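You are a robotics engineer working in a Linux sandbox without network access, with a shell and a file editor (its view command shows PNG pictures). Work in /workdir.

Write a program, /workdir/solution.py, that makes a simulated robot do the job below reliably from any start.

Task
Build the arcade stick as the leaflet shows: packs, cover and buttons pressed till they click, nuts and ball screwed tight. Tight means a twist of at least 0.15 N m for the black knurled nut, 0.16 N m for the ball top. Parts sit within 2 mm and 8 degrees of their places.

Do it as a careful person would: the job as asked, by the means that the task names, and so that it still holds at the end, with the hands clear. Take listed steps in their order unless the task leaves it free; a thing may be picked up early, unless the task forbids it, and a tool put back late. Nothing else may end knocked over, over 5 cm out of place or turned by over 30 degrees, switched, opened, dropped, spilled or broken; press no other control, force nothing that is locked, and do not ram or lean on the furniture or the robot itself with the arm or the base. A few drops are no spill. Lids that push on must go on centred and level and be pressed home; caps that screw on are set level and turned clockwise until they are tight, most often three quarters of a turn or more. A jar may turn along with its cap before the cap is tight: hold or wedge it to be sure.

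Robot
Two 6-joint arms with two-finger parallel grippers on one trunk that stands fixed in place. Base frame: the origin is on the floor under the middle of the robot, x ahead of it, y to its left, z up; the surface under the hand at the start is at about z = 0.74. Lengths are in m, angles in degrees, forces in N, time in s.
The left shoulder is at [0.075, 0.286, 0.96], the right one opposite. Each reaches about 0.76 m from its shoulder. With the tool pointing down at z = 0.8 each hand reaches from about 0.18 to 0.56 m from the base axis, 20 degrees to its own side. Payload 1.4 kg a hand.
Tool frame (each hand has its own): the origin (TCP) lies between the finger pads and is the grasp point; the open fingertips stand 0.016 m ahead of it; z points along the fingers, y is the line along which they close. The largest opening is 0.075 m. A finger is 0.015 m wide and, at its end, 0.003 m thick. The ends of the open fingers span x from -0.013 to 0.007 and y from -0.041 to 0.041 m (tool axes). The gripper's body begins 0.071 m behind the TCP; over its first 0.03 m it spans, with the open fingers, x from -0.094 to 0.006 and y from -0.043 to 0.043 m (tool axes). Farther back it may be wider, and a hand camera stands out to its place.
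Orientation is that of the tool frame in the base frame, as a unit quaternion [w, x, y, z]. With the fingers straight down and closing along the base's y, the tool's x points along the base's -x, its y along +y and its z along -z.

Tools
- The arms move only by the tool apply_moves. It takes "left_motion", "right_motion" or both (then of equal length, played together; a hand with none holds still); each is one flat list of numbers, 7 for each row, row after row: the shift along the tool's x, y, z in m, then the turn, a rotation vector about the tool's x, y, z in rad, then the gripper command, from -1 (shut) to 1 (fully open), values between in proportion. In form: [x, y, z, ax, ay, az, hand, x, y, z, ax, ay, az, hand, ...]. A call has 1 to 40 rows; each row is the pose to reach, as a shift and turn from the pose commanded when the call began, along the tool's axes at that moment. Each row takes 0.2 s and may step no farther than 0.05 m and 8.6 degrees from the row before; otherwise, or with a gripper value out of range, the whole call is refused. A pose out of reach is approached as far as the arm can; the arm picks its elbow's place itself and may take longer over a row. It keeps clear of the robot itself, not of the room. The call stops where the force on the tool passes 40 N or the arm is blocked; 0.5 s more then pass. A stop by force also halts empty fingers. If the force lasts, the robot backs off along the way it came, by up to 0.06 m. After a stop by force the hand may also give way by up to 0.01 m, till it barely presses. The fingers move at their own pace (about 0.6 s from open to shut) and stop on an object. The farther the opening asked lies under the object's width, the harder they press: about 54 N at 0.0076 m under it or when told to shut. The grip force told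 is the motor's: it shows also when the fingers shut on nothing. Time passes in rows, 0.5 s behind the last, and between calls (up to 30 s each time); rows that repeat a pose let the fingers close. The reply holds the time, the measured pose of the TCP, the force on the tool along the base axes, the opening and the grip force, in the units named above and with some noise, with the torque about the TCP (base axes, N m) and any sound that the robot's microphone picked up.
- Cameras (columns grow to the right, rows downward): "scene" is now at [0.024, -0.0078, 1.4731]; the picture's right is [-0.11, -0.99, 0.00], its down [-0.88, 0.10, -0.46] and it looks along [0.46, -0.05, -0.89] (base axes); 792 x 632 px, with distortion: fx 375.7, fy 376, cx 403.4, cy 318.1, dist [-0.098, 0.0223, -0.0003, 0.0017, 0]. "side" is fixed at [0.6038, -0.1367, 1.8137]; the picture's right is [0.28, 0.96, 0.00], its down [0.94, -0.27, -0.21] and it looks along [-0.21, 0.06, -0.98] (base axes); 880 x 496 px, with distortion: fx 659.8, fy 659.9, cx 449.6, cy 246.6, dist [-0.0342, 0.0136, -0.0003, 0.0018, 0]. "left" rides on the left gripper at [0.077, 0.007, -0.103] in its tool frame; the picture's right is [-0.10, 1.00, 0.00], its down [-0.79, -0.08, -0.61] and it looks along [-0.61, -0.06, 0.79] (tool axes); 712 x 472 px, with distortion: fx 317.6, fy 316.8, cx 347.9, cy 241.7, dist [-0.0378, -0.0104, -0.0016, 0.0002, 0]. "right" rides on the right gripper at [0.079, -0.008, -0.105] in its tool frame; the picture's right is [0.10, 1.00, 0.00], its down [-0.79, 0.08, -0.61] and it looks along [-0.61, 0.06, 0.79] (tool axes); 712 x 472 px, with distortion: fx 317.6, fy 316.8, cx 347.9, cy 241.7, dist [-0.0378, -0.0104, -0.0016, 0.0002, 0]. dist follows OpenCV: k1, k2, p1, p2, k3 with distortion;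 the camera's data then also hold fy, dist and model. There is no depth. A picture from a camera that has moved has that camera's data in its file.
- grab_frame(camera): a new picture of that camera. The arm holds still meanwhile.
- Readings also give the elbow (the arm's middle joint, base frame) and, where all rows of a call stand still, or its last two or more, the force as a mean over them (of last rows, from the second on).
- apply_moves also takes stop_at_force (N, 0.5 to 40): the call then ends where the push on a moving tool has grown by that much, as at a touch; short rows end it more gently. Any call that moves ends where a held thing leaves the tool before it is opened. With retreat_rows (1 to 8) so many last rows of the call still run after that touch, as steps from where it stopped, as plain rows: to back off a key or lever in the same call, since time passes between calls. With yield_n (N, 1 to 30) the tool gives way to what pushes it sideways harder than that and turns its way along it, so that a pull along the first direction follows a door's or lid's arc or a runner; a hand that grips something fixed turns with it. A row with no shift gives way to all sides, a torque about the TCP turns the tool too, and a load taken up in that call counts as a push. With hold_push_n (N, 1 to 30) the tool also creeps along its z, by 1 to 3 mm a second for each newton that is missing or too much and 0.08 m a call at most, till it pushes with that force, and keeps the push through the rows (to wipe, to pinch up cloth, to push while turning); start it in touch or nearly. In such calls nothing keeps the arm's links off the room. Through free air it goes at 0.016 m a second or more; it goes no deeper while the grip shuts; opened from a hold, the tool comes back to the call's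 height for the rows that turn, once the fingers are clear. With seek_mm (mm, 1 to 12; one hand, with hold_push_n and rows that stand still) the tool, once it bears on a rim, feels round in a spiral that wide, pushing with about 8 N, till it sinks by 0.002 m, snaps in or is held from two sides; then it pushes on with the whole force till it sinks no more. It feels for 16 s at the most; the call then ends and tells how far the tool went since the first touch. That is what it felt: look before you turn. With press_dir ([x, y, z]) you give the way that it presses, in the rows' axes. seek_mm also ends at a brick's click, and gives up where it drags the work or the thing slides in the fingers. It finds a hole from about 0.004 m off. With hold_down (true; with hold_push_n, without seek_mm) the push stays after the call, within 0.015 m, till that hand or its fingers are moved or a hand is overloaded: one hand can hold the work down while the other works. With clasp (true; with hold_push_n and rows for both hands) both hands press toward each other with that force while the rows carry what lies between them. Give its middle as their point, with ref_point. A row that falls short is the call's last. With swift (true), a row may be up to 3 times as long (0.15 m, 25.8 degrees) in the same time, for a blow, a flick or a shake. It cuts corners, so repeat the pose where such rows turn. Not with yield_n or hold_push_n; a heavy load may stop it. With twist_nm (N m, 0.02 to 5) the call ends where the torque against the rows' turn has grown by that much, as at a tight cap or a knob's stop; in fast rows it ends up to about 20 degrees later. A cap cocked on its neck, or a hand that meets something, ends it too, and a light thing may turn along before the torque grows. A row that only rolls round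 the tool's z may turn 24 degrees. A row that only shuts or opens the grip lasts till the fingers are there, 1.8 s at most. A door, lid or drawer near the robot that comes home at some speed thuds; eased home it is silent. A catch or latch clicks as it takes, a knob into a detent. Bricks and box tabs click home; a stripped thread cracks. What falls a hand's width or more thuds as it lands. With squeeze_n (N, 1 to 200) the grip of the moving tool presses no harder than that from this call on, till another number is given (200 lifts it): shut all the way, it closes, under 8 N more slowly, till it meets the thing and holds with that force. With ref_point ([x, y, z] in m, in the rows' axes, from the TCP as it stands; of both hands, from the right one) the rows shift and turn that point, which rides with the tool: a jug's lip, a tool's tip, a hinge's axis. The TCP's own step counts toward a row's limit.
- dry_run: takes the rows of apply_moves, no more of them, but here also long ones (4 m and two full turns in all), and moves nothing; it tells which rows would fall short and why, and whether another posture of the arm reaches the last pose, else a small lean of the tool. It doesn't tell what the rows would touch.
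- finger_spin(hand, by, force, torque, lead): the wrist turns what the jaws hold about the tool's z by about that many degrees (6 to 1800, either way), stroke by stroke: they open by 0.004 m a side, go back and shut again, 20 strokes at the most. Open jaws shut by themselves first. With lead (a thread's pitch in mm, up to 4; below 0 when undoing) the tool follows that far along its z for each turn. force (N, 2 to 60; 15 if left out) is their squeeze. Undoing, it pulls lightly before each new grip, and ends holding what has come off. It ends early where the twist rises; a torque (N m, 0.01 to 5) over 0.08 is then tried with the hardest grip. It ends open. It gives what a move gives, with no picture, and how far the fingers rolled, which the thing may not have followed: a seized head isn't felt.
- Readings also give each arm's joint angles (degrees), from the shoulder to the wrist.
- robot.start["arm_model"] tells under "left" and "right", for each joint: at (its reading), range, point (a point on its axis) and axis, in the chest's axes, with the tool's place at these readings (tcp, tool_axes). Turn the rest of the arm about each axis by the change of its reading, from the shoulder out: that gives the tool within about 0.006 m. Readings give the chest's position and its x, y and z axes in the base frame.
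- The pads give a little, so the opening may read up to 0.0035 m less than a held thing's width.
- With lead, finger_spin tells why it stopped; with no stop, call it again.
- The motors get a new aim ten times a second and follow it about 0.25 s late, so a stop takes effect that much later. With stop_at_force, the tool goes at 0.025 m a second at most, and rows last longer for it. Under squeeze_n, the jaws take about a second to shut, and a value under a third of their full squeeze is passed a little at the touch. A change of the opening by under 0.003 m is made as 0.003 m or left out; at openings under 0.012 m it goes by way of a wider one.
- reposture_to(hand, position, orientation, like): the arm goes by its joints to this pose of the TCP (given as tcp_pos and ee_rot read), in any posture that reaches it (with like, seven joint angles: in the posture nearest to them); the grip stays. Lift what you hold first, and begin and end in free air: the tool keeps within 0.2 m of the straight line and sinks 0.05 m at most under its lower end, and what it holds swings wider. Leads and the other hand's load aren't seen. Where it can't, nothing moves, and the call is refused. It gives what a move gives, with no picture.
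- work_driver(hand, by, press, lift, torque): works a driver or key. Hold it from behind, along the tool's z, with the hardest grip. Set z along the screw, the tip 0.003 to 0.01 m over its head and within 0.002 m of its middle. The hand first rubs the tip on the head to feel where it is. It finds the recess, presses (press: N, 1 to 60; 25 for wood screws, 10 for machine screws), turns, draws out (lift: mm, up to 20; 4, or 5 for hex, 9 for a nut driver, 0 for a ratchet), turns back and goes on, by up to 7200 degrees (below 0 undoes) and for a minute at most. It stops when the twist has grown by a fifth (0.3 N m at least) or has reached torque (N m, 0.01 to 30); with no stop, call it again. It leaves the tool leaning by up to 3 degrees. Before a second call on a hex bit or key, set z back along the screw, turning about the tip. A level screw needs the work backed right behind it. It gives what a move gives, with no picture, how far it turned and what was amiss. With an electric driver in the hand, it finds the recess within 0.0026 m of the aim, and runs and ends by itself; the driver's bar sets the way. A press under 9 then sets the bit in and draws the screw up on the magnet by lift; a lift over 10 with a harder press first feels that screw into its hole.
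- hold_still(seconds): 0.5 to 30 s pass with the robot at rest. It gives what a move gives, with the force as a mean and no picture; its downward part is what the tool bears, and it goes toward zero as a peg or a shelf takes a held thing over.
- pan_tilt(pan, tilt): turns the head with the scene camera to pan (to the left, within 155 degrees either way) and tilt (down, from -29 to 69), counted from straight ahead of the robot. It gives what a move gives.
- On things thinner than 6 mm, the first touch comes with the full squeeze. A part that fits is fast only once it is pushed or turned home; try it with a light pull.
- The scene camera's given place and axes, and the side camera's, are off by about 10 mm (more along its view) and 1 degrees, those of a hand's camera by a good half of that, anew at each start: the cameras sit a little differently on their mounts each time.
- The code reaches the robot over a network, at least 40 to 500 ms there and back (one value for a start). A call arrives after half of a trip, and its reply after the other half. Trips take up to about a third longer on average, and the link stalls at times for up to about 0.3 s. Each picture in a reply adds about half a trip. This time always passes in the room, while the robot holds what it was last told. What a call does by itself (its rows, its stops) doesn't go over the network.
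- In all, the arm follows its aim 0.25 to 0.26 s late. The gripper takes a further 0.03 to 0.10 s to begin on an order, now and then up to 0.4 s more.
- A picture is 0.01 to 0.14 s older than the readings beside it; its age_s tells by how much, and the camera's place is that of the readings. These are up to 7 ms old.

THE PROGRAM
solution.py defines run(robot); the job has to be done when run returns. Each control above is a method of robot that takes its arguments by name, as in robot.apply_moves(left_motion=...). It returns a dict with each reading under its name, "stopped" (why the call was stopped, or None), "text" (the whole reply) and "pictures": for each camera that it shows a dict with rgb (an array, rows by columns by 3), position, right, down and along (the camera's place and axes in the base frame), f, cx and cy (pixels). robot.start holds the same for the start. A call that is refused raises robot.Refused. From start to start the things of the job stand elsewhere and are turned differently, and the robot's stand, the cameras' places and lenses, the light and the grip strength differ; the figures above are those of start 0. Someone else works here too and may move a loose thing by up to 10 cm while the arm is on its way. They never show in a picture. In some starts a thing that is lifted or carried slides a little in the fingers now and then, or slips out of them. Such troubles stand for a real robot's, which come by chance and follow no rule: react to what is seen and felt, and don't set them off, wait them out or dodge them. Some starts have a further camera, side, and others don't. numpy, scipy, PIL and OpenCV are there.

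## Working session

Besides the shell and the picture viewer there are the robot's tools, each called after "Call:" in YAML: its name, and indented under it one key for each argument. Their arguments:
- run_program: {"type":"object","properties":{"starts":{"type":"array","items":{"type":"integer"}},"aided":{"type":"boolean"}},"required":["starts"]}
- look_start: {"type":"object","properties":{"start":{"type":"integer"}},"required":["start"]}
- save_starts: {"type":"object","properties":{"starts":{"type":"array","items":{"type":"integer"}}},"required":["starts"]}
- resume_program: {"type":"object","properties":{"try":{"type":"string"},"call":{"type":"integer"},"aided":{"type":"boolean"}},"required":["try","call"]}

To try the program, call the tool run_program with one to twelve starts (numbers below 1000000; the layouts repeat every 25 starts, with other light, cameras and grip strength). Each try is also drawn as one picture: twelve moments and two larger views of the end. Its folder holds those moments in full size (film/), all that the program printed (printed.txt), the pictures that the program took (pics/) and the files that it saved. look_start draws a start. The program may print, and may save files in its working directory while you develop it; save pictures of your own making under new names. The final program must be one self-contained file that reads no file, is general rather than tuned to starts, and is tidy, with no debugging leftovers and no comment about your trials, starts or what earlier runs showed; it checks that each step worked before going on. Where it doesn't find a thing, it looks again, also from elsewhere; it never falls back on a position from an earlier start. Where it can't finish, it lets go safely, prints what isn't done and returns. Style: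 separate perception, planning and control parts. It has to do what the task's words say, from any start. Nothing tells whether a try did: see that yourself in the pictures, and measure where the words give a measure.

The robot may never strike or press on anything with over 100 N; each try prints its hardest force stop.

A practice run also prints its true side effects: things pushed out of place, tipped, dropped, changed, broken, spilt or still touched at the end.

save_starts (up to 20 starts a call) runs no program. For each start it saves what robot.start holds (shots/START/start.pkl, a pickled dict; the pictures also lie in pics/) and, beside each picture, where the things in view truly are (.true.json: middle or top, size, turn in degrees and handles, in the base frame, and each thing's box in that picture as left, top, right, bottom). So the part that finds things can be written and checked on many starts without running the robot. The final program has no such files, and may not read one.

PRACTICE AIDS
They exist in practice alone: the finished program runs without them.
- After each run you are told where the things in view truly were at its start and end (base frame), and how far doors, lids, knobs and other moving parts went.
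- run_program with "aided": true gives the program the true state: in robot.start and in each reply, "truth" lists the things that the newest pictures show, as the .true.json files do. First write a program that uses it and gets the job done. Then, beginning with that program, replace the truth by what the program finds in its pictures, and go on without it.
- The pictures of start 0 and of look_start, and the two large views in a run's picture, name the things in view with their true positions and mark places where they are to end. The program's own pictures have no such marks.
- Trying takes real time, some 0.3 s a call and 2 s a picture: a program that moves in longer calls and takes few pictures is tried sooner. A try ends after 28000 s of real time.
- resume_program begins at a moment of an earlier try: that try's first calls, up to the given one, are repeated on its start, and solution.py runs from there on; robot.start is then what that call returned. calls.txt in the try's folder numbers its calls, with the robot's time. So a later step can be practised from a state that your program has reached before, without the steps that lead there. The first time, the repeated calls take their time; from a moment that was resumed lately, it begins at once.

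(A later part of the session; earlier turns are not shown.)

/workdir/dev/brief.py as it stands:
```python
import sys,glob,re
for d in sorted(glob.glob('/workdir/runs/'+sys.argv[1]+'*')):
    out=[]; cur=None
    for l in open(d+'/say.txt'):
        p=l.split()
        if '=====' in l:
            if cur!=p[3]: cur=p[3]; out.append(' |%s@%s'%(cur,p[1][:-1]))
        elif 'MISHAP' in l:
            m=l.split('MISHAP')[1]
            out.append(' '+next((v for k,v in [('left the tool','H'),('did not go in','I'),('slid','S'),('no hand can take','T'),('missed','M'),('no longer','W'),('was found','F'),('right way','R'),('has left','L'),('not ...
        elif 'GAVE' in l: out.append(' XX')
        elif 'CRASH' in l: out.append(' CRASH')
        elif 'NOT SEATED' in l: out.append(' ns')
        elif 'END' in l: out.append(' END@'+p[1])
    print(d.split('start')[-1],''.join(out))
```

Call:
run_program:
  starts: [362,363,364,365,366,367,368,369,370,371,372,373]
  aided: true

```text
start 362: the program ran to its end; ended at 1588 s after 732 calls; force stops 0; side effects: none; picture: runs/018_start362/film.png
truly, at the start (base frame, m): lever unit middle [0.545, 0.175, 0.782], turned -90.0 degrees; shaft sleeve middle [0.453, 0.345, 0.746], turned 180.0 degrees; dust washer middle [0.435, 0.215, 0.758], turned -90.0 degrees; battery pack middle [0.584, 0.288, 0.757], turned -108.0 degrees; encoder module middle [0.497, 0.27, 0.757], turned -90.0 degrees; bay cover middle [0.37, 0.24, 0.755], turned -90.0 degrees; black knurled nut middle [0.317, -0.119, 0.75], turned 76.0 degrees; black knurled nut middle [0.317, 0.095, 0.75], turned 90.0 degrees; ball top middle [0.433, 0.285, 0.765], turned -90.0 degrees; small white button middle [0.44, -0.256, 0.762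], turned -87.0 degrees; small orange button middle [0.434, -0.355, 0.762], turned 153.0 degrees; small white button middle [0.579, -0.248, 0.762], turned 124.0 degrees; large red button middle [0.332, -0.051, 0.762], turned -18.0 degrees; large yellow button middle [0.591, -0.31, 0.762], turned -178.0 degrees; large green button middle [0.346, 0.028, 0.762], turned -163.0 degrees; large blue button middle [0.407, -0.442, 0.756], turned -5.0 degrees
truly, at the end (base frame, m): lever unit middle [0.472, 0.052, 0.806], turned -90.0 degrees; shaft sleeve middle [0.473, 0.052, 0.815], turned 162.0 degrees; dust washer middle [0.472, 0.053, 0.802], turned -91.0 degrees; battery pack middle [0.563, 0.063, 0.799], turned -90.0 degrees; encoder module middle [0.563, 0.008, 0.799], turned -90.0 degrees; bay cover middle [0.563, 0.037, 0.805], turned -90.0 degrees; black knurled nut middle [0.431, 0.052, 0.808], turned -75.0 degrees; black knurled nut middle [0.515, 0.052, 0.808], turned -56.0 degrees; ball top middle [0.472, 0.052, 0.85], turned 163.0 degrees; small white button middle [0.563, -0.159, 0.792], turned 42.0 degrees; small orange button middle [0.563, -0.122, 0.792], turned -79.0 degrees; small white button middle [0.563, -0.085, 0.792], turned -164.0 degrees; large red button middle [0.497, -0.048, 0.792], turned -36.0 degrees; large yellow button middle [0.511, -0.085, 0.792], turned -149.0 degrees; large green button middle [0.511, -0.122, 0.792], turned -18.0 degrees; large blue button middle [0.473, -0.085, 0.792], turned 75.0 degrees
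The arcade stick is built.

start 363: the program ran to its end; ended at 1517 s after 708 calls; force stops 0; side effects: none; picture: runs/018_start363/film.png
truly, at the start (base frame, m): lever unit middle [0.445, 0.225, 0.782], turned -90.0 degrees; shaft sleeve middle [0.282, -0.017, 0.762], turned -81.0 degrees; dust washer middle [0.335, 0.265, 0.758], turned -90.0 degrees; battery pack middle [0.463, 0.369, 0.757], turned -146.0 degrees; encoder module middle [0.219, 0.367, 0.755], turned -64.0 degrees; bay cover middle [0.257, 0.264, 0.755], turned -87.0 degrees; black knurled nut middle [0.253, -0.203, 0.755], turned -7.0 degrees; black knurled nut middle [0.25, -0.01, 0.755], turned -1.0 degrees; ball top middle [0.498, 0.309, 0.765], turned -166.0 degrees; small white button middle [0.479, -0.35, 0.762], turned 42.0 degrees; small orange button middle [0.559, -0.334, 0.753], turned 90.0 degrees; small white button middle [0.435, -0.184, 0.762], turned -166.0 degrees; large red button middle [0.255, -0.061, 0.762], turned -148.0 degrees; large yellow button middle [0.309, -0.379, 0.759], turned 24.0 degrees; large green button middle [0.246, -0.352, 0.762], turned 76.0 degrees; large blue button middle [0.299, -0.297, 0.762], turned -173.0 degrees
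truly, at the end (base frame, m): lever unit middle [0.373, 0.103, 0.806], turned -90.0 degrees; shaft sleeve middle [0.373, 0.103, 0.815], turned -102.0 degrees; dust washer middle [0.372, 0.102, 0.802], turned -89.0 degrees; battery pack middle [0.462, 0.114, 0.799], turned -90.0 degrees; encoder module middle [0.462, 0.059, 0.799], turned -90.0 degrees; bay cover middle [0.462, 0.088, 0.805], turned -90.0 degrees; black knurled nut middle [0.33, 0.103, 0.808], turned 51.0 degrees; black knurled nut middle [0.414, 0.103, 0.808], turned -123.0 degrees; ball top middle [0.373, 0.103, 0.85], turned -132.0 degrees; small white button middle [0.463, -0.108, 0.792], turned 51.0 degrees; small orange button middle [0.463, -0.071, 0.792], turned -108.0 degrees; small white button middle [0.462, -0.034, 0.792], turned -20.0 degrees; large red button middle [0.396, 0.003, 0.792], turned -153.0 degrees; large yellow button middle [0.367, -0.108, 0.792], turned 165.0 degrees; large green button middle [0.358, 0.003, 0.792], turned 111.0 degrees; large blue button middle [0.405, -0.108, 0.792], turned -99.0 degrees
The arcade stick is built.

start 364: the program ran to its end; ended at 1895 s after 971 calls; force stops 0; side effects: none; picture: runs/018_start364/film.png
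truly, at the start (base frame, m): lever unit middle [0.595, 0.125, 0.782], turned -90.0 degrees; shaft sleeve middle [0.465, 0.092, 0.762], turned 81.0 degrees; dust washer middle [0.485, 0.165, 0.758], turned -90.0 degrees; battery pack middle [0.639, 0.267, 0.757], turned 21.0 degrees; encoder module middle [0.577, 0.247, 0.757], turned -106.0 degrees; bay cover middle [0.42, 0.19, 0.755], turned -90.0 degrees; black knurled nut middle [0.425, -0.106, 0.755], turned -59.0 degrees; black knurled nut middle [0.496, -0.285, 0.755], turned -15.0 degrees; ball top middle [0.4, 0.084, 0.765], turned -56.0 degrees; small white button middle [0.438, -0.456, 0.762], turned -170.0 degrees; small orange button middle [0.601, -0.417, 0.762], turned -107.0 degrees; small white button middle [0.546, -0.406, 0.762], turned 67.0 degrees; large red button middle [0.397, -0.363, 0.762], turned -31.0 degrees; large yellow button middle [0.544, -0.475, 0.758], turned 115.0 degrees; large green button middle [0.575, -0.351, 0.762], turned 62.0 degrees; large blue button middle [0.689, -0.418, 0.758], turned 130.0 degrees
truly, at the end (base frame, m): lever unit middle [0.522, 0.004, 0.806], turned -90.0 degrees; shaft sleeve middle [0.523, 0.004, 0.815], turned 157.0 degrees; dust washer middle [0.523, 0.003, 0.802], turned 98.0 degrees; battery pack middle [0.612, 0.015, 0.799], turned -90.0 degrees; encoder module middle [0.612, -0.04, 0.799], turned -90.0 degrees; bay cover middle [0.612, -0.011, 0.805], turned -90.0 degrees; black knurled nut middle [0.564, 0.004, 0.808], turned 12.0 degrees; black knurled nut middle [0.48, 0.004, 0.808], turned -85.0 degrees; ball top middle [0.522, 0.004, 0.85], turned -97.0 degrees; small white button middle [0.613, -0.207, 0.792], turned 39.0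 degrees; small orange button middle [0.613, -0.17, 0.792], turned -92.0 degrees; small white button middle [0.612, -0.133, 0.792], turned -163.0 degrees; large red button middle [0.523, -0.17, 0.792], turned 98.0 degrees; large yellow button middle [0.517, -0.207, 0.792], turned -154.0 degrees; large green button middle [0.508, -0.096, 0.792], turned -46.0 degrees; large blue button middle [0.522, -0.133, 0.792], turned -168.0 degrees
mishap: the fingers missed what they were to turn
mishap: no hand can take the blue button
The arcade stick is built.

start 365: the program ran to its end; ended at 1373 s after 716 calls; force stops 0; side effects: none; picture: runs/018_start365/film.png
truly, at the start (base frame, m): lever unit middle [0.495, 0.225, 0.782], turned -90.0 degrees; shaft sleeve middle [0.457, 0.277, 0.762], turned -125.0 degrees; dust washer middle [0.385, 0.265, 0.758], turned -90.0 degrees; battery pack middle [0.51, 0.32, 0.757], turned 90.0 degrees; encoder module middle [0.558, 0.386, 0.756], turned -116.0 degrees; bay cover middle [0.289, 0.351, 0.755], turned -78.0 degrees; black knurled nut middle [0.266, 0.046, 0.748], turned -156.0 degrees; black knurled nut middle [0.298, -0.008, 0.755], turned 84.0 degrees; ball top middle [0.451, 0.444, 0.757], turned 45.0 degrees; small white button middle [0.283, -0.305, 0.762], turned -85.0 degrees; small orange button middle [0.435, -0.342, 0.762], turned 151.0 degrees; small white button middle [0.571, -0.319, 0.762], turned -108.0 degrees; large red button middle [0.394, -0.225, 0.762], turned -41.0 degrees; large yellow button middle [0.316, -0.075, 0.762], turned -5.0 degrees; large green button middle [0.305, -0.248, 0.762], turned -98.0 degrees; large blue button middle [0.262, -0.087, 0.758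], turned -98.0 degrees
truly, at the end (base frame, m): lever unit middle [0.423, 0.103, 0.806], turned 91.0 degrees; shaft sleeve middle [0.423, 0.103, 0.815], turned 127.0 degrees; dust washer middle [0.422, 0.103, 0.802], turned -37.0 degrees; battery pack middle [0.513, 0.114, 0.799], turned -90.0 degrees; encoder module middle [0.513, 0.059, 0.799], turned -90.0 degrees; bay cover middle [0.513, 0.088, 0.805], turned 90.0 degrees; black knurled nut middle [0.381, 0.103, 0.808], turned 160.0 degrees; black knurled nut middle [0.465, 0.103, 0.808], turned 78.0 degrees; ball top middle [0.423, 0.103, 0.85], turned -12.0 degrees; small white button middle [0.513, -0.108, 0.792], turned -157.0 degrees; small orange button middle [0.513, -0.071, 0.792], turned 35.0 degrees; small white button middle [0.513, -0.034, 0.792], turned -137.0 degrees; large red button middle [0.423, -0.071, 0.792], turned 100.0 degrees; large yellow button middle [0.461, -0.034, 0.792], turned 10.0 degrees; large green button middle [0.409, 0.003, 0.792], turned -160.0 degrees; large blue button middle [0.455, -0.108, 0.792], turned 96.0 degrees
mishap: the red button is no longer where it was
The arcade stick is built.

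start 366: the program ran to its end; ended at 1393 s after 667 calls; force stops 0; side effects: none; picture: runs/018_start366/film.png
truly, at the start (base frame, m): lever unit middle [0.495, 0.175, 0.782], turned -90.0 degrees; shaft sleeve middle [0.496, 0.246, 0.762], turned -172.0 degrees; dust washer middle [0.385, 0.215, 0.758], turned -90.0 degrees; battery pack middle [0.477, 0.34, 0.754], turned -20.0 degrees; encoder module middle [0.447, 0.27, 0.757], turned -90.0 degrees; bay cover middle [0.352, 0.331, 0.755], turned 113.0 degrees; black knurled nut middle [0.321, 0.219, 0.755], turned -180.0 degrees; black knurled nut middle [0.316, 0.151, 0.755], turned 64.0 degrees; ball top middle [0.298, 0.064, 0.765], turned -2.0 degrees; small white button middle [0.453, -0.318, 0.762], turned -21.0 degrees; small orange button middle [0.281, -0.108, 0.762], turned 53.0 degrees; small white button middle [0.301, -0.306, 0.762], turned 11.0 degrees; large red button middle [0.312, -0.165, 0.762], turned -122.0 degrees; large yellow button middle [0.297, -0.224, 0.762], turned 109.0 degrees; large green button middle [0.511, -0.424, 0.758], turned 12.0 degrees; large blue button middle [0.333, -0.424, 0.758], turned 171.0 degrees
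truly, at the end (base frame, m): lever unit middle [0.422, 0.053, 0.806], turned 91.0 degrees; shaft sleeve middle [0.422, 0.053, 0.815], turned 28.0 degrees; dust washer middle [0.422, 0.053, 0.802], turned -162.0 degrees; battery pack middle [0.513, 0.064, 0.799], turned -90.0 degrees; encoder module middle [0.513, 0.009, 0.799], turned -90.0 degrees; bay cover middle [0.513, 0.038, 0.805], turned -90.0 degrees; black knurled nut middle [0.381, 0.053, 0.808], turned 32.0 degrees; black knurled nut middle [0.465, 0.053, 0.808], turned -168.0 degrees; ball top middle [0.422, 0.053, 0.85], turned -88.0 degrees; small white button middle [0.513, -0.084, 0.792], turned 147.0 degrees; small orange button middle [0.513, -0.121, 0.792], turned -128.0 degrees; small white button middle [0.513, -0.158, 0.792], turned -166.0 degrees; large red button middle [0.447, -0.047, 0.792], turned -107.0 degrees; large yellow button middle [0.461, -0.084, 0.792], turned -85.0 degrees; large green button middle [0.409, -0.047, 0.792], turned 76.0 degrees; large blue button middle [0.423, -0.084, 0.792], turned -131.0 degrees
The arcade stick is built.

start 367: the program ran to its end; ended at 1573 s after 702 calls; force stops 0; side effects: none; picture: runs/018_start367/film.png
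truly, at the start (base frame, m): lever unit middle [0.495, 0.125, 0.782], turned -90.0 degrees; shaft sleeve middle [0.453, 0.205, 0.762], turned -10.0 degrees; dust washer middle [0.385, 0.165, 0.758], turned -90.0 degrees; battery pack middle [0.539, 0.238, 0.757], turned -91.0 degrees; encoder module middle [0.454, 0.257, 0.757], turned -100.0 degrees; bay cover middle [0.32, 0.19, 0.755], turned -90.0 degrees; black knurled nut middle [0.3, -0.219, 0.755], turned -88.0 degrees; black knurled nut middle [0.314, -0.177, 0.755], turned -9.0 degrees; ball top middle [0.383, 0.235, 0.765], turned -90.0 degrees; small white button middle [0.417, -0.282, 0.762], turned 54.0 degrees; small orange button middle [0.569, -0.343, 0.762], turned -116.0 degrees; small white button middle [0.518, -0.436, 0.762], turned -5.0 degrees; large red button middle [0.455, -0.353, 0.762], turned -90.0 degrees; large yellow button middle [0.288, -0.344, 0.762], turned -80.0 degrees; large green button middle [0.52, -0.29, 0.762], turned -90.0 degrees; large blue button middle [0.609, -0.453, 0.756], turned 93.0 degrees
truly, at the end (base frame, m): lever unit middle [0.422, 0.002, 0.806], turned -90.0 degrees; shaft sleeve middle [0.423, 0.002, 0.815], turned -11.0 degrees; dust washer middle [0.422, 0.003, 0.802], turned -69.0 degrees; battery pack middle [0.512, 0.014, 0.799], turned -90.0 degrees; encoder module middle [0.512, -0.041, 0.799], turned -90.0 degrees; bay cover middle [0.512, -0.012, 0.805], turned -90.0 degrees; black knurled nut middle [0.38, 0.003, 0.808], turned -70.0 degrees; black knurled nut middle [0.464, 0.003, 0.808], turned -6.0 degrees; ball top middle [0.422, 0.002, 0.85], turned -100.0 degrees; small white button middle [0.512, -0.134, 0.792], turned 54.0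 degrees; small orange button middle [0.513, -0.171, 0.792], turned -91.0 degrees; small white button middle [0.513, -0.208, 0.792], turned 25.0 degrees; large red button middle [0.423, -0.171, 0.792], turned -93.0 degrees; large yellow button middle [0.417, -0.208, 0.792], turned -3.0 degrees; large green button middle [0.461, -0.171, 0.792], turned 19.0 degrees; large blue button middle [0.455, -0.208, 0.792], turned -164.0 degrees
The arcade stick is built.

start 368: the program ran to its end; ended at 1798 s after 797 calls; force stops 0; side effects: none; picture: runs/018_start368/film.png
truly, at the start (base frame, m): lever unit middle [0.445, 0.325, 0.782], turned -90.0 degrees; shaft sleeve middle [0.27, 0.502, 0.746], turned 7.0 degrees; dust washer middle [0.335, 0.365, 0.758], turned -90.0 degrees; battery pack middle [0.454, 0.402, 0.757], turned 41.0 degrees; encoder module middle [0.442, 0.489, 0.755], turned 23.0 degrees; bay cover middle [0.272, 0.355, 0.755], turned -82.0 degrees; black knurled nut middle [0.261, -0.097, 0.755], turned 144.0 degrees; black knurled nut middle [0.266, 0.265, 0.755], turned 154.0 degrees; ball top middle [0.333, 0.435, 0.765], turned -90.0 degrees; small white button middle [0.232, -0.043, 0.762], turned -95.0 degrees; small orange button middle [0.367, -0.163, 0.762], turned 16.0 degrees; small white button middle [0.35, -0.083, 0.762], turned 177.0 degrees; large red button middle [0.245, 0.09, 0.762], turned -30.0 degrees; large yellow button middle [0.338, -0.25, 0.762], turned 120.0 degrees; large green button middle [0.445, -0.208, 0.762], turned 59.0 degrees; large blue button middle [0.308, -0.159, 0.762], turned -10.0 degrees
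truly, at the end (base frame, m): lever unit middle [0.373, 0.202, 0.806], turned 90.0 degrees; shaft sleeve middle [0.373, 0.202, 0.815], turned -122.0 degrees; dust washer middle [0.374, 0.202, 0.802], turned 118.0 degrees; battery pack middle [0.463, 0.214, 0.799], turned -90.0 degrees; bay cover middle [0.463, 0.188, 0.805], turned -90.0 degrees; black knurled nut middle [0.331, 0.203, 0.808], turned 129.0 degrees; black knurled nut middle [0.415, 0.203, 0.808], turned 83.0 degrees; ball top middle [0.373, 0.202, 0.85], turned -85.0 degrees; small white button middle [0.463, -0.008, 0.792], turned -84.0 degrees; small orange button middle [0.463, 0.029, 0.792], turned 14.0 degrees; small white button middle [0.463, 0.066, 0.792], turned 177.0 degrees; large red button middle [0.397, 0.103, 0.792], turned -28.0 degrees; large yellow button middle [0.367, -0.008, 0.792], turned 107.0 degrees; large green button middle [0.411, 0.029, 0.792], turned 52.0 degrees; large blue button middle [0.405, -0.008, 0.792], turned 68.0 degrees; large green button middle [0.359, 0.103, 0.792], turned -90.0 degrees
mishap: the battery pack is no longer where it was
mishap: something is in the way of the right hand
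mishap: something is in the way of the right hand
mishap: something is in the way of the right hand
mishap: something is in the way of the right hand
mishap: something is in the way of the right hand
The arcade stick is built.

start 369: the program ran to its end; ended at 1334 s after 701 calls; force stops 0; side effects: none; picture: runs/018_start369/film.png
truly, at the start (base frame, m): lever unit middle [0.545, 0.175, 0.782], turned -90.0 degrees; shaft sleeve middle [0.361, -0.133, 0.762], turned -73.0 degrees; dust washer middle [0.435, 0.215, 0.758], turned -90.0 degrees; battery pack middle [0.587, 0.258, 0.757], turned 131.0 degrees; encoder module middle [0.489, 0.291, 0.757], turned -93.0 degrees; bay cover middle [0.37, 0.24, 0.755], turned -90.0 degrees; black knurled nut middle [0.315, 0.185, 0.749], turned -155.0 degrees; black knurled nut middle [0.313, 0.257, 0.749], turned 44.0 degrees; ball top middle [0.433, 0.285, 0.765], turned -90.0 degrees; small white button middle [0.369, -0.355, 0.762], turned -111.0 degrees; small orange button middle [0.555, -0.236, 0.762], turned 38.0 degrees; small white button middle [0.372, -0.183, 0.762], turned 141.0 degrees; large red button middle [0.372, -0.436, 0.756], turned -11.0 degrees; large yellow button middle [0.584, -0.297, 0.762], turned -29.0 degrees; large green button middle [0.359, -0.072, 0.762], turned 0.0 degrees; large blue button middle [0.529, -0.285, 0.762], turned 179.0 degrees
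truly, at the end (base frame, m): lever unit middle [0.473, 0.052, 0.806], turned -89.0 degrees; shaft sleeve middle [0.473, 0.052, 0.815], turned -13.0 degrees; dust washer middle [0.473, 0.052, 0.802], turned -87.0 degrees; battery pack middle [0.563, 0.064, 0.799], turned -90.0 degrees; encoder module middle [0.563, 0.009, 0.799], turned -90.0 degrees; bay cover middle [0.563, 0.038, 0.805], turned -90.0 degrees; black knurled nut middle [0.515, 0.053, 0.808], turned -87.0 degrees; black knurled nut middle [0.431, 0.052, 0.808], turned -96.0 degrees; ball top middle [0.473, 0.052, 0.85], turned -159.0 degrees; small white button middle [0.563, -0.158, 0.792], turned 103.0 degrees; small orange button middle [0.563, -0.121, 0.792], turned -116.0 degrees; small white button middle [0.563, -0.084, 0.792], turned -55.0 degrees; large red button middle [0.473, -0.122, 0.792], turned 85.0 degrees; large yellow button middle [0.511, -0.084, 0.792], turned 5.0 degrees; large green button middle [0.511, -0.121, 0.792], turned 83.0 degrees; large blue button middle [0.505, -0.159, 0.792], turned -167.0 degrees
mishap: something is in the way of the right hand
The arcade stick is built.

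start 370: the program ran to its end; ended at 1449 s after 698 calls; force stops 0; side effects: none; picture: runs/018_start370/film.png
truly, at the start (base frame, m): lever unit middle [0.545, 0.275, 0.782], turned -90.0 degrees; shaft sleeve middle [0.555, 0.326, 0.762], turned 8.0 degrees; dust washer middle [0.435, 0.315, 0.758], turned -90.0 degrees; battery pack middle [0.56, 0.37, 0.757], turned 90.0 degrees; encoder module middle [0.504, 0.42, 0.757], turned 6.0 degrees; bay cover middle [0.347, 0.341, 0.755], turned -75.0 degrees; black knurled nut middle [0.327, 0.139, 0.755], turned -104.0 degrees; black knurled nut middle [0.359, -0.086, 0.755], turned 175.0 degrees; ball top middle [0.328, 0.213, 0.765], turned 141.0 degrees; small white button middle [0.666, -0.285, 0.753], turned 149.0 degrees; small orange button middle [0.352, 0.063, 0.762], turned 111.0 degrees; small white button middle [0.353, -0.219, 0.762], turned 86.0 degrees; large red button middle [0.373, -0.282, 0.762], turned -113.0 degrees; large yellow button middle [0.449, -0.224, 0.762], turned 91.0 degrees; large green button middle [0.587, -0.134, 0.762], turned 61.0 degrees; large blue button middle [0.367, -0.13, 0.762], turned -171.0 degrees
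truly, at the end (base frame, m): lever unit middle [0.472, 0.153, 0.806], turned -90.0 degrees; shaft sleeve middle [0.472, 0.153, 0.815], turned 22.0 degrees; dust washer middle [0.473, 0.153, 0.802], turned -107.0 degrees; battery pack middle [0.562, 0.164, 0.799], turned -90.0 degrees; encoder module middle [0.563, 0.109, 0.799], turned -90.0 degrees; bay cover middle [0.562, 0.138, 0.805], turned -90.0 degrees; black knurled nut middle [0.514, 0.153, 0.808], turned -46.0 degrees; black knurled nut middle [0.43, 0.152, 0.808], turned 151.0 degrees; ball top middle [0.472, 0.153, 0.85], turned 70.0 degrees; small white button middle [0.563, -0.058, 0.792], turned -102.0 degrees; small orange button middle [0.563, -0.021, 0.792], turned -173.0 degrees; small white button middle [0.563, 0.016, 0.792], turned 14.0 degrees; large red button middle [0.497, 0.052, 0.792], turned -4.0 degrees; large yellow button middle [0.511, 0.015, 0.792], turned -99.0 degrees; large green button middle [0.511, -0.022, 0.792], turned 82.0 degrees; large blue button middle [0.505, -0.059, 0.792], turned 132.0 degrees
The arcade stick is built.

start 371: the program ran to its end; ended at 1824 s after 858 calls; force stops 0; side effects: none; picture: runs/018_start371/film.png
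truly, at the start (base frame, m): lever unit middle [0.545, 0.175, 0.782], turned -90.0 degrees; shaft sleeve middle [0.64, 0.21, 0.746], turned 92.0 degrees; dust washer middle [0.435, 0.215, 0.758], turned -90.0 degrees; battery pack middle [0.594, 0.336, 0.756], turned 134.0 degrees; encoder module middle [0.503, 0.308, 0.757], turned 142.0 degrees; bay cover middle [0.354, 0.258, 0.755], turned -94.0 degrees; black knurled nut middle [0.337, -0.044, 0.755], turned -129.0 degrees; black knurled nut middle [0.447, 0.329, 0.755], turned -48.0 degrees; ball top middle [0.371, 0.128, 0.765], turned -171.0 degrees; small white button middle [0.354, -0.287, 0.762], turned 81.0 degrees; small orange button middle [0.435, -0.255, 0.762], turned -78.0 degrees; small white button middle [0.409, -0.397, 0.762], turned 7.0 degrees; large red button middle [0.659, -0.296, 0.756], turned 119.0 degrees; large yellow button middle [0.458, -0.4, 0.762], turned -9.0 degrees; large green button middle [0.447, -0.324, 0.762], turned 119.0 degrees; large blue button middle [0.339, -0.375, 0.762], turned 95.0 degrees
truly, at the end (base frame, m): lever unit middle [0.473, 0.052, 0.806], turned 90.0 degrees; shaft sleeve middle [0.473, 0.052, 0.815], turned -122.0 degrees; dust washer middle [0.474, 0.051, 0.802], turned -77.0 degrees; battery pack middle [0.563, 0.063, 0.799], turned -90.0 degrees; encoder module middle [0.563, 0.008, 0.799], turned -90.0 degrees; bay cover middle [0.563, 0.037, 0.805], turned -90.0 degrees; black knurled nut middle [0.515, 0.052, 0.808], turned -79.0 degrees; black knurled nut middle [0.431, 0.052, 0.808], turned 173.0 degrees; ball top middle [0.473, 0.052, 0.85], turned -90.0 degrees; small white button middle [0.563, -0.085, 0.792], turned -175.0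 degrees; small orange button middle [0.563, -0.122, 0.792], turned 40.0 degrees; small white button middle [0.563, -0.159, 0.792], turned -170.0 degrees; large red button middle [0.378, 0.159, 0.764], turned -171.0 degrees; large yellow button middle [0.511, -0.085, 0.792], turned 85.0 degrees; large green button middle [0.459, -0.048, 0.792], turned -175.0 degrees; large blue button middle [0.473, -0.085, 0.792], turned 174.0 degrees
mishap: something is in the way of the right hand
mishap: something is in the way of the left hand
mishap: something is in the way of the left hand
mishap: something is in the way of the left hand
mishap: something is in the way of the left hand
The arcade stick is built.

start 372: the program ran to its end; ended at 1395 s after 686 calls; force stops 0; side effects: none; picture: runs/018_start372/film.png
truly, at the start (base frame, m): lever unit middle [0.574, 0.202, 0.782], turned -3.0 degrees; shaft sleeve middle [0.318, 0.186, 0.755], turned 115.0 degrees; dust washer middle [0.435, 0.215, 0.758], turned -90.0 degrees; battery pack middle [0.587, 0.312, 0.757], turned -53.0 degrees; encoder module middle [0.493, 0.314, 0.757], turned 0.0 degrees; bay cover middle [0.37, 0.24, 0.755], turned -90.0 degrees; black knurled nut middle [0.338, -0.233, 0.755], turned 177.0 degrees; black knurled nut middle [0.373, -0.036, 0.755], turned 168.0 degrees; ball top middle [0.433, 0.285, 0.765], turned -90.0 degrees; small white button middle [0.497, -0.408, 0.762], turned 85.0 degrees; small orange button middle [0.43, -0.299, 0.762], turned 84.0 degrees; small white button middle [0.371, -0.112, 0.762], turned 78.0 degrees; large red button middle [0.355, -0.296, 0.762], turned -28.0 degrees; large yellow button middle [0.59, -0.245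, 0.762], turned 162.0 degrees; large green button middle [0.499, -0.356, 0.762], turned 29.0 degrees; large blue button middle [0.447, -0.227, 0.762], turned -148.0 degrees
truly, at the end (base frame, m): lever unit middle [0.473, 0.052, 0.806], turned -90.0 degrees; shaft sleeve middle [0.473, 0.051, 0.815], turned -117.0 degrees; dust washer middle [0.473, 0.051, 0.802], turned 154.0 degrees; battery pack middle [0.563, 0.063, 0.799], turned -90.0 degrees; encoder module middle [0.563, 0.008, 0.799], turned -90.0 degrees; bay cover middle [0.563, 0.037, 0.805], turned -90.0 degrees; black knurled nut middle [0.431, 0.052, 0.808], turned -119.0 degrees; black knurled nut middle [0.515, 0.052, 0.808], turned 135.0 degrees; ball top middle [0.473, 0.052, 0.85], turned -129.0 degrees; small white button middle [0.563, -0.159, 0.792], turned 76.0 degrees; small orange button middle [0.563, -0.122, 0.792], turned -54.0 degrees; small white button middle [0.563, -0.085, 0.792], turned 107.0 degrees; large red button middle [0.497, -0.048, 0.792], turned -67.0 degrees; large yellow button middle [0.511, -0.085, 0.792], turned -27.0 degrees; large green button middle [0.459, -0.048, 0.792], turned 34.0 degrees; large blue button middle [0.505, -0.159, 0.792], turned 3.0 degrees
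The arcade stick is built.

start 373: the program ran to its end; ended at 1495 s after 695 calls; force stops 0; side effects: none; picture: runs/018_start373/film.png
truly, at the start (base frame, m): lever unit middle [0.445, 0.325, 0.782], turned -90.0 degrees; shaft sleeve middle [0.454, 0.499, 0.746], turned 178.0 degrees; dust washer middle [0.335, 0.365, 0.758], turned -90.0 degrees; battery pack middle [0.485, 0.397, 0.757], turned -38.0 degrees; encoder module middle [0.397, 0.42, 0.757], turned -90.0 degrees; bay cover middle [0.27, 0.39, 0.755], turned -90.0 degrees; black knurled nut middle [0.26, 0.17, 0.755], turned -90.0 degrees; black knurled nut middle [0.217, 0.202, 0.75], turned -48.0 degrees; ball top middle [0.242, 0.276, 0.765], turned -136.0 degrees; small white button middle [0.325, -0.089, 0.762], turned 165.0 degrees; small orange button middle [0.521, -0.231, 0.762], turned 14.0 degrees; small white button middle [0.265, 0.125, 0.762], turned -174.0 degrees; large red button middle [0.357, -0.141, 0.762], turned 17.0 degrees; large yellow button middle [0.328, -0.196, 0.762], turned -110.0 degrees; large green button middle [0.265, 0.066, 0.762], turned -106.0 degrees; large blue button middle [0.26, -0.103, 0.762], turned -5.0 degrees
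truly, at the end (base frame, m): lever unit middle [0.373, 0.203, 0.806], turned 90.0 degrees; shaft sleeve middle [0.373, 0.203, 0.815], turned 156.0 degrees; dust washer middle [0.373, 0.203, 0.802], turned -93.0 degrees; battery pack middle [0.463, 0.213, 0.799], turned -90.0 degrees; encoder module middle [0.463, 0.158, 0.799], turned -90.0 degrees; bay cover middle [0.463, 0.187, 0.805], turned 90.0 degrees; black knurled nut middle [0.415, 0.202, 0.808], turned -108.0 degrees; black knurled nut middle [0.216, 0.204, 0.749], turned -35.0 degrees; ball top middle [0.373, 0.203, 0.85], turned -130.0 degrees; small white button middle [0.463, 0.065, 0.792], turned -118.0 degrees; small orange button middle [0.463, 0.028, 0.792], turned -114.0 degrees; small white button middle [0.463, -0.009, 0.792], turned 43.0 degrees; large red button middle [0.397, 0.102, 0.792], turned 52.0 degrees; large yellow button middle [0.367, -0.009, 0.792], turned -21.0 degrees; large green button middle [0.411, 0.028, 0.792], turned -104.0 degrees; large blue button middle [0.405, -0.009, 0.792], turned -65.0 degrees
mishap: no hand can take the knurled nut
mishap: no hand can take the knurled nut
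mishap: no hand can take the knurled nut
mishap: no hand can take the knurled nut
mishap: no hand can take the knurled nut
mishap: something is in the way of the right hand
mishap: the green button did not go in
The arcade stick is built.
```

```bash
cd /workdir; cp -r src /tmp/src_018run; python3 dev/brief.py 018; cat /tmp/mc.out; cat dev/f.sh; cat dev/devhead.py
```

```text
362  |0@49 |1@90 |2@122 |3@172 |4@211 |5@435 |6@636 |7@703 |8@742 |9@955 |10@1004 |11@1062 |12@1109 |13@1173 |14@1218 |15@1284 |16@1337 |17@1383 |18@1442 |19@1491 END@1588s
363  |0@52 |1@96 |2@165 |3@214 |4@256 |5@452 |6@635 |7@682 |8@724 |9@925 |10@976 |11@1060 |12@1108 |13@1160 |14@1214 |15@1276 |16@1321 |17@1374 |18@1421 |19@1463 END@1516s
364  |0@50 |1@145 |2@183 |3@240 |4@291 |5@591 |6@787 |7@836 |8@893 M ns |9@1281 |10@1392 |11@1433 |12@1481 |13@1527 |14@1573 |15@1623 |16@1671 |17@1713 T |18@1792 |19@1838 END@1894s
365  |0@44 |1@83 |2@120 |3@164 |4@205 |5@368 |6@537 |7@576 |8@610 |9@858 |10@904 |11@946 |12@989 W |13@1064 |14@1104 |15@1148 |16@1206 |17@1245 |18@1288 |19@1330 END@1373s
366  |0@50 |1@92 |2@127 |3@183 |4@224 |5@395 |6@560 |7@605 |8@644 |9@848 |10@897 |11@960 |12@1004 |13@1046 |14@1095 |15@1144 |16@1191 |17@1238 |18@1288 |19@1333 END@1393s
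367  |0@54 |1@102 |2@162 |3@224 |4@272 |5@462 |6@647 |7@697 |8@738 |9@946 |10@996 |11@1045 |12@1098 |13@1150 |14@1199 |15@1254 |16@1368 |17@1415 |18@1474 |19@1520 END@1573s
368  |0@54 W |1@156 |2@196 |3@246 |4@288 |5@465 |6@646 |7@703 |8@746 |9@944 |10@991 |11@1041 |12@1097 |13@1160 |14@1269 |15@1320 |16@1367 |17@1431 [something is in the way of the right han] [something is in the way of the right han] [something is in the way of the right han] [something is in the way of the right han] [something is in the way of the right han] XX |18@1688 |19@1741 END@1797s
369  |0@42 |1@121 |2@154 |3@200 |4@234 |5@396 |6@555 |7@614 |8@648 |9@830 |10@878 |11@927 |12@966 |13@1004 |14@1046 |15@1086 |16@1123 |17@1162 |18@1210 [something is in the way of the right han] |19@1286 END@1334s
370  |0@46 |1@117 |2@153 |3@200 |4@237 |5@437 |6@602 |7@642 |8@680 |9@881 |10@928 |11@970 |12@1054 |13@1112 |14@1162 |15@1207 |16@1250 |17@1307 |18@1357 |19@1403 END@1448s
371  |0@52 |1@149 |2@270 |3@318 |4@365 |5@548 |6@722 |7@790 |8@833 |9@1038 |10@1095 |11@1153 |12@1204 |13@1253 |14@1301 |15@1349 |16@1393 |17@1433 |18@1482 [something is in the way of the right han] [something is in the way of the left hand] [something is in the way of the left hand] [something is in the way of the left hand] [something is in the way of the left hand] XX |19@1742 END@1824s
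372  |0@46 |1@93 |2@130 |3@181 |4@223 |5@394 |6@577 |7@625 |8@665 |9@856 |10@913 |11@957 |12@1001 |13@1042 |14@1098 |15@1155 |16@1199 |17@1243 |18@1295 |19@1340 END@1395s
373  |0@51 |1@90 |2@124 |3@177 |4@219 |5@398 T T T T T XX |6@533 |7@608 |8@647 |9@840 |10@886 |11@940 [something is in the way of the right han] |12@1031 |13@1081 |14@1123 |15@1165 |16@1207 I |17@1343 |18@1396 |19@1447 END@1495s
0 flip knurled nut [ 363. -290.  755.] ROUGH NODEST
1 flip knurled nut [263. 222. 755.] L41>49 R43>49 
2 flip knurled nut [ 382. -165.  755.] L49>41 L22>26 L27>15 
3 flip knurled nut [386. 168. 755.] L45>45 L37>52 
4 flip knurled nut [377. -34. 755.] R41>49 L45>45 
6 flip knurled nut [240.   2. 755.] L45>45 L15>33 L20>22 
7 flip knurled nut [ 407. -236.  755.] L60>33 L49>41 
8 flip knurled nut [436. 110. 755.] L60>33 L49>41 
9 flip knurled nut [ 277. -108.  755.] ROUGH NODEST
10 flip knurled nut [276. -41. 755.] L49>43 L30>60 
11 flip knurled nut [293. 164. 755.] L41>50 L45>45 
12 flip knurled nut [ 359. -115.  755.] L45>45 L30>60 
13 flip knurled nut [ 289. -157.  755.] R41>49 R22>25 L27>15 
14 flip knurled nut [ 408. -162.  755.] L60>30 L49>41 
15 flip knurled nut [309.  85. 755.] L41>49 L30>60 
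16 flip knurled nut [310. 286. 755.] L45>45 L45>45 
17 flip knurled nut [ 332. -257.  755.] R41>49 L38>52 
18 flip knurled nut [318. -69. 755.] ROUGH NODEST
19 flip knurled nut [345. 156. 755.] L52>38 L45>45 
20 flip knurled nut [380. 150. 755.] L49>41 L45>45 
21 flip knurled nut [351. -95. 755.] L56>34 L37>52 
22 flip knurled nut [ 361. -187.  755.] L49>43 L45>45 
23 flip knurled nut [268. 215. 755.] L45>45 L15>33 L19>22 
24 flip knurled nut [291. 106. 755.] R52>38 R15>33 L35>7 
# usage: f.sh RUN FROM TO
awk -v a=$2 -v b=$3 '$1>=a && $1<=b' $(ls -d /workdir/runs/*_start$1 | tail -1)/say.txt | cut -c1-150 | sed 's/stopped in row \([0-9]*\).*left the tool.*/HELD LEFT \1/; s/identify \(.*\) -> \1/id \1/; s/  */ /g'
import os,pickle,time,re,traceback,sys
np.set_printoptions(precision=2,suppress=True,linewidth=190)
NOW=[0]; LOG=[]; NCALL=[0]; TRUTH=[None]
def note(tag,**kw):
    if 'picture' in kw:
        p=kw.pop('picture'); kw.update(camera=p.camera,told=p.told,tool=getattr(p,'tool',None)); p.number=NCALL[0]
    LOG.append(dict(tag=tag,call=NCALL[0],cpu=time.process_time(),**kw))
    if tag=='say': 
        with open('say.txt','a') as f: f.write('%d %.0fs %s\n'%(NCALL[0],NOW[0],kw['text']))
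def say(*a): note('say',text=' '.join(str(x) for x in a))
def dump(): pickle.dump(LOG,open('log.pkl','wb'))
CAP=1e9
class Capped(BaseException): pass
class Counted:
    def __init__(s,r): s.r=r; s.start=r.start; s.Refused=r.Refused
    def __getattr__(s,n):
        def f(**kw):
            if NOW[0]>CAP: raise Capped()
            NCALL[0]+=1; r=getattr(s.r,n)(**kw); NOW[0]=r.get('t',NOW[0])
            if 'truth' in r and n=='grab_frame': LOG.append(dict(tag='truth',call=NCALL[0],truth=r['truth'])); TRUTH[0]=r['truth']
            extra=[l for l in r.get('text','').split('\n') if not re.match(r'(t:|stops so far|left_|right_|chest|head |(left|right) joints allow)',l)]
            if n!='grab_frame' and (extra or r.get('stopped')): say('   >>',n,r.get('stopped'),' | '.join(e for e in extra if not r.get('stopped') or r['stopped'] not in e)[:400])
            return r
        return f
PU=np.array([MM]*3+[DEG]*3)
START=int(re.search(r'start(\d+)',os.getcwd()).group(1)) if 'start' in os.getcwd() else 0
NAMES={'lever':LEVER,'sleeve':SLEEVE,'washer':WASHER,'battery':BATTERY,'encoder':ENCODER,'cover':COVER,'nut':NUT,'ball':BALL,**{c+' button':k for c,k in BUTTONS.items()}}
def kind_of(n): return ([k for s,k in NAMES.items() if s in n]+[None])[0]
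def tell(part):
    if TRUTH[0]: say('  truth',[(t['centre'],t['yaw'],t['tilt']) for t in TRUTH[0] if kind_of(t['name']) is part.kind and norm(np.array(t['centre'])-place_of(part.frame))<.04])
def watch(hand,part):
    if TRUTH[0] and part.turned>1700: hand.robot.grab_frame(camera=hand.name); NOPIC.append(NCALL[0]); note('extra'); tell(part)
NOPIC=[]
_carry=Builder.carry_out
def carry_out(s,step):
    say('=====',LEAFLET_STEPS.index(step),step.kind.name,'cpu %.0f'%time.process_time()); dump(); _carry(s,step); say('  done',step.kind.name,'fast',s.mounted[step].is_fast)
Builder.carry_out=carry_out
_persist=Builder.persist
def persist(s,action,*a):
    try: ok=_persist(s,action,*a)
    except Exception: traceback.print_exc(); say('CRASH',traceback.format_exc()); s.crew.recover(); ok=False
    if not ok: say('GAVE UP',action.__name__)
    return ok or bool(a)
Builder.persist=persist
def main(robot): Builder(robot).build()
def run(robot):
    robot=Counted(robot)
    try: main(robot)
    except Capped: say('CAPPED'); print('capped')
    except Exception: traceback.print_exc(); say('CRASH',traceback.format_exc())
    say('END cpu %.0f'%time.process_time()); dump()
```

```bash
cd /workdir; grep -n "===== 17" runs/018_start368/say.txt | head; awk '/===== 17/{f=1} /===== 18/{f=0} f' runs/018_start368/say.txt | cut -c1-200 | head -70
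```

```text
372:633 1431s ===== 17 blue button cpu 99
393:672 1504s ===== 17 blue button cpu 106
401:690 1550s ===== 17 blue button cpu 108
410:710 1597s ===== 17 blue button cpu 111
418:728 1643s ===== 17 blue button cpu 114
633 1431s ===== 17 blue button cpu 99
635 1435s identify blue button -> blue button views 1 rivals 0 score 1.44 tilt 85 slant 25 [ 0.27  2.06 -0.65] [ 566.38 -245.12  755.5 ]
637 1438s identify blue button -> blue button views 2 rivals 0 score 1.53 tilt 85 slant 33 [-0.4  -2.15  0.78] [ 565.98 -247.28  756.28]
639 1441s identify blue button -> blue button views 3 rivals 0 score 1.96 tilt 85 slant 41 [-0.61  0.1  -0.69] [ 565.37 -247.18  755.59]
639 1441s take blue button right cost 11.3 lean 5 width 0.033 rough False
642 1448s identify blue button -> blue button views 4 rivals 0 score 0.86 tilt 85 slant 33 [1.66 0.77 0.16] [ 567.03 -246.41  755.75]
643 1453s at grasp [ 2.43  0.08  1.83 -0.05 -0.59  0.09]
645 1457s at grasp [-1.4   0.54 -3.33 -0.01  0.34  0.29]
647 1461s at grasp [ 0.75  0.46 -0.38  0.09 -0.14  0.15]
648 1463s gripped 0.0314 50.8 0.033
650 1464s held blue button evidence 0.47 1.01 0.48 support 0.63 69 [-1.6  -0.14  2.08 -0.   -0.48 -0.42]
650 1464s set down [ 427.86 -138.58  776.29] cost 11.6 lean 5 tilt 85
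657 1474s identify blue button -> blue button views 1 rivals 0 score 1.60 tilt 85 slant 27 [-1.6  -2.03  1.02] [ 423.37 -136.7   763.99]
659 1478s identify blue button -> blue button views 2 rivals 0 score 1.50 tilt 85 slant 33 [0.65 0.57 0.39] [ 424.03 -136.12  764.38]
661 1480s identify blue button -> blue button views 3 rivals 0 score 1.73 tilt 84 slant 33 [-0.11 -0.42  0.27] [ 423.91 -136.54  764.65]
661 1480s take blue button right cost 4.0 lean 46 width 0.033 rough False
664 1486s identify blue button -> blue button views 4 rivals 0 score 1.40 tilt 84 slant 8 [-0.41  0.19 -0.34] [ 423.5  -136.35  764.31]
665 1492s at grasp [ 1.01  0.72  6.42  0.32  0.12 -0.3 ]
667 1496s at grasp [ 1.7   0.82  7.08  0.34 -0.01 -0.29]
669 1500s at grasp [ 1.51  0.43  6.47  0.08 -0.17 -0.13]
670 1502s MISHAP something is in the way of the right hand
672 1504s ===== 17 blue button cpu 106
678 1518s identify blue button -> blue button views 1 rivals 0 score 1.38 tilt 85 slant 25 [ 0.59 -0.53 -0.51] [ 424.08 -136.88  763.8 ]
680 1522s identify blue button -> blue button views 2 rivals 0 score 1.59 tilt 87 slant 34 [-0.13  0.31  0.62] [ 423.95 -136.57  764.42]
683 1531s identify blue button -> blue button views 3 rivals 0 score 1.35 tilt 85 slant 38 [ 1.26  0.57 -0.57] [ 425.21 -136.    763.85]
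684 1537s take blue button right cost 4.1 lean 48 width 0.033 rough False
687 1542s identify blue button -> blue button views 4 rivals 0 score 1.43 tilt 85 slant 10 [-1.26 -0.46  0.2 ] [ 423.95 -136.47  764.05]
688 1547s at grasp [ 1.42  1.38  9.08  0.46  0.06 -0.11]
688 1547s MISHAP something is in the way of the right hand
690 1550s ===== 17 blue button cpu 108
696 1562s case [404.85  97.86 798.61] support 0.51
698 1566s identify blue button -> blue button views 1 rivals 0 score 1.43 tilt 85 slant 24 [-1.5   1.22 -0.03] [ 423.91 -136.89  763.79]
700 1569s identify blue button -> blue button views 2 rivals 0 score 1.55 tilt 86 slant 34 [0.04 0.5  0.61] [ 423.95 -136.39  764.4 ]
703 1579s identify blue button -> blue button views 3 rivals 0 score 1.39 tilt 85 slant 38 [ 0.98  0.22 -0.65] [ 424.93 -136.17  763.75]
704 1585s take blue button right cost 4.0 lean 48 width 0.033 rough False
707 1589s identify blue button -> blue button views 4 rivals 0 score 1.42 tilt 85 slant 9 [-0.98 -0.72 -0.21] [ 423.95 -136.89  763.54]
708 1594s at grasp [ 2.21  0.93  7.93  0.21 -0.13 -0.32]
708 1594s MISHAP something is in the way of the right hand
710 1597s ===== 17 blue button cpu 111
716 1611s identify blue button -> blue button views 1 rivals 0 score 1.42 tilt 85 slant 25 [0.   0.03 0.35] [ 423.95 -136.86  763.89]
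718 1615s identify blue button -> blue button views 2 rivals 0 score 1.62 tilt 85 slant 34 [-0.14  0.45  0.59] [ 423.81 -136.4   764.48]
721 1624s identify blue button -> blue button views 3 rivals 0 score 1.42 tilt 85 slant 38 [ 0.96  0.93 -0.64] [ 424.77 -135.47  763.84]
722 1630s take blue button right cost 4.1 lean 48 width 0.033 rough False
725 1635s identify blue button -> blue button views 4 rivals 0 score 1.43 tilt 86 slant 10 [-0.77 -1.45 -0.21] [ 424.01 -136.92  763.63]
726 1640s at grasp [ 2.33  1.83 10.21  0.43 -0.07 -0.28]
726 1640s MISHAP something is in the way of the right hand
728 1643s ===== 17 blue button cpu 114
734 1657s identify blue button -> blue button views 1 rivals 0 score 1.38 tilt 85 slant 24 [0.07 0.2  0.12] [ 424.07 -136.71  763.74]
736 1660s identify blue button -> blue button views 2 rivals 0 score 1.55 tilt 86 slant 34 [-0.11  0.09  0.63] [ 423.96 -136.62  764.38]
739 1670s identify blue button -> blue button views 3 rivals 0 score 1.41 tilt 84 slant 38 [ 0.08  1.4  -0.53] [ 424.04 -135.22  763.85]
740 1676s take blue button right cost 4.0 lean 47 width 0.033 rough False
743 1680s identify blue button -> blue button views 4 rivals 0 score 1.37 tilt 85 slant 9 [-0.35 -1.42  0.06] [ 423.68 -136.64  763.91]
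744 1685s at grasp [ 2.26  1.54  8.1   0.36 -0.13 -0.09]
744 1685s MISHAP something is in the way of the right hand
746 1688s GAVE UP carry_out
```

```bash
cd /workdir; awk '/===== 18/{f=1} /===== 19/{f=0} f' runs/018_start371/say.txt | cut -c1-200 | head -90
```

```text
692 1482s ===== 18 red button cpu 109
694 1484s identify red button -> red button views 1 rivals 0 score 1.81 tilt 85 slant 38 [-0.21 -0.97  0.17] [ 666.75 -299.67  755.87]
696 1486s identify red button -> red button views 2 rivals 0 score 1.84 tilt 85 slant 44 [ 0.89 -0.01 -0.18] [ 667.63 -299.68  755.69]
698 1489s identify red button -> red button views 3 rivals 0 score 1.48 tilt 85 slant 56 [-0.56  1.35 -0.67] [ 667.07 -298.33  755.02]
698 1489s take red button right cost 14.3 lean 38 width 0.033 rough False
701 1497s identify red button -> red button views 4 rivals 0 score 1.88 tilt 84 slant 51 [-0.23 -0.04  0.41] [ 666.84 -298.37  755.43]
702 1502s at grasp [ 1.46 -0.24  2.11 -0.08 -0.53 -0.02]
704 1506s at grasp [ 0.67  1.36  1.67 -0.03 -0.22  0.22]
706 1510s at grasp [ 3.21 -0.41  5.45 -0.18 -0.74 -0.18]
707 1511s MISHAP something is in the way of the right hand
709 1513s ===== 18 red button cpu 114
713 1520s identify red button -> red button views 1 rivals 0 score 1.92 tilt 85 slant 44 [-0.61  1.61  0.51] [ 666.24 -296.76  755.94]
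715 1523s identify red button -> red button views 2 rivals 0 score 1.65 tilt 84 slant 47 [ 0.13 -0.98  0.69] [ 666.37 -297.74  756.62]
717 1525s identify red button -> red button views 3 rivals 0 score 1.78 tilt 85 slant 46 [ 1.49 -1.78 -0.84] [ 667.86 -299.52  755.79]
717 1525s take red button right cost 14.3 lean 38 width 0.033 rough False
720 1533s identify red button -> red button views 4 rivals 0 score 1.85 tilt 84 slant 51 [-0.87  0.98 -0.09] [ 666.99 -298.54  755.69]
721 1538s at grasp [ 0.65 -1.29  1.64 -0.1  -0.2  -0.13]
723 1542s at grasp [ 1.56 -0.36  2.36 -0.13 -0.41 -0.11]
725 1546s at grasp [ 1.25  0.43  1.54 -0.01 -0.31  0.05]
727 1548s gripped 0.0316 49.4 0.033
729 1549s held red button evidence 0.29 0.79 0.77 support 0.51 72 [ 1.2  -0.15 -0.55 -0.03 -0.1  -0.08]
729 1549s set down [383.63 158.69 776.49] cost 12.8 lean 35 tilt 85
737 1570s identify red button -> red button views 1 rivals 0 score 1.47 tilt 85 slant 24 [-0.52  1.61 -0.88] [384.29 157.29 764.02]
739 1573s identify red button -> red button views 2 rivals 0 score 1.63 tilt 84 slant 34 [ 0.48 -0.28  0.48] [384.77 157.01 764.49]
742 1583s identify red button -> red button views 3 rivals 0 score 1.74 tilt 85 slant 38 [ 0.31 -1.66 -0.77] [385.08 155.34 763.72]
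743 1590s take red button left cost 4.3 lean 47 width 0.033 rough False
746 1594s identify red button -> red button views 4 rivals 0 score 1.51 tilt 85 slant 11 [-0.64  2.26  0.27] [384.44 157.6  763.99]
747 1599s at grasp [ 0.65 -0.65  8.68 -1.07  0.07  0.15]
747 1599s MISHAP something is in the way of the left hand
749 1602s ===== 18 red button cpu 122
754 1609s case [507.38 -38.69 783.14] support 0.45
756 1613s identify red button -> red button views 1 rivals 0 score 1.52 tilt 85 slant 23 [-0.35  1.71  0.17] [384.63 157.2  763.99]
758 1616s identify red button -> red button views 2 rivals 0 score 1.59 tilt 84 slant 33 [-0.21  0.6   0.17] [384.42 157.8  764.16]
761 1626s identify red button -> red button views 3 rivals 0 score 1.78 tilt 84 slant 37 [-0.32 -1.22 -0.82] [384.1  156.58 763.34]
762 1632s take red button left cost 4.2 lean 47 width 0.033 rough False
765 1636s identify red button -> red button views 4 rivals 0 score 1.50 tilt 84 slant 12 [0.15 0.68 0.13] [384.24 157.26 763.47]
766 1641s at grasp [ 2.24 -0.55  7.06 -0.72 -0.24  0.23]
768 1645s at grasp [ 3.04 -0.36  6.48 -0.62 -0.08  0.34]
770 1649s at grasp [ 2.44  0.95  6.67 -0.56 -0.1   0.42]
771 1650s MISHAP something is in the way of the left hand
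773 1653s ===== 18 red button cpu 125
777 1657s identify red button -> red button views 1 rivals 0 score 1.54 tilt 85 slant 24 [ 0.18 -0.45  0.65] [384.42 156.81 764.11]
779 1660s identify red button -> red button views 2 rivals 0 score 1.64 tilt 84 slant 33 [-0.39 -0.    0.72] [384.03 156.8  764.83]
782 1670s identify red button -> red button views 3 rivals 0 score 1.72 tilt 84 slant 45 [-0.42 -0.35 -0.56] [383.61 156.45 764.27]
783 1677s take red button left cost 4.2 lean 46 width 0.033 rough False
786 1681s identify red button -> red button views 4 rivals 0 score 1.47 tilt 84 slant 11 [0.94 1.19 0.08] [384.55 157.64 764.35]
787 1686s at grasp [ 0.54 -0.58  5.94 -0.49 -0.03  0.1 ]
789 1690s at grasp [ 1.35 -0.17  6.05 -0.47 -0.03  0.24]
791 1694s at grasp [ 2.12  0.31  6.44 -0.69 -0.08  0.28]
792 1695s MISHAP something is in the way of the left hand
794 1697s ===== 18 red button cpu 128
798 1701s identify red button -> red button views 1 rivals 0 score 1.55 tilt 85 slant 24 [-0.06 -1.08 -0.2 ] [384.49 156.56 764.15]
800 1705s identify red button -> red button views 2 rivals 0 score 1.66 tilt 84 slant 34 [-0.02  0.12  0.46] [384.47 156.68 764.6 ]
803 1714s identify red button -> red button views 3 rivals 0 score 1.75 tilt 84 slant 44 [-0.14 -0.68 -0.86] [384.33 156.   763.74]
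804 1721s take red button left cost 4.2 lean 46 width 0.033 rough False
807 1725s identify red button -> red button views 4 rivals 0 score 1.47 tilt 84 slant 11 [0.11 1.3  0.37] [384.44 157.3  764.12]
808 1730s at grasp [ 3.29 -0.19  7.05 -0.77 -0.28  0.36]
810 1734s at grasp [ 3.32 -0.18  6.56 -0.52 -0.1   0.3 ]
812 1738s at grasp [ 3.11  0.31  6.75 -0.51 -0.24  0.28]
813 1739s MISHAP something is in the way of the left hand
815 1742s GAVE UP carry_out
```

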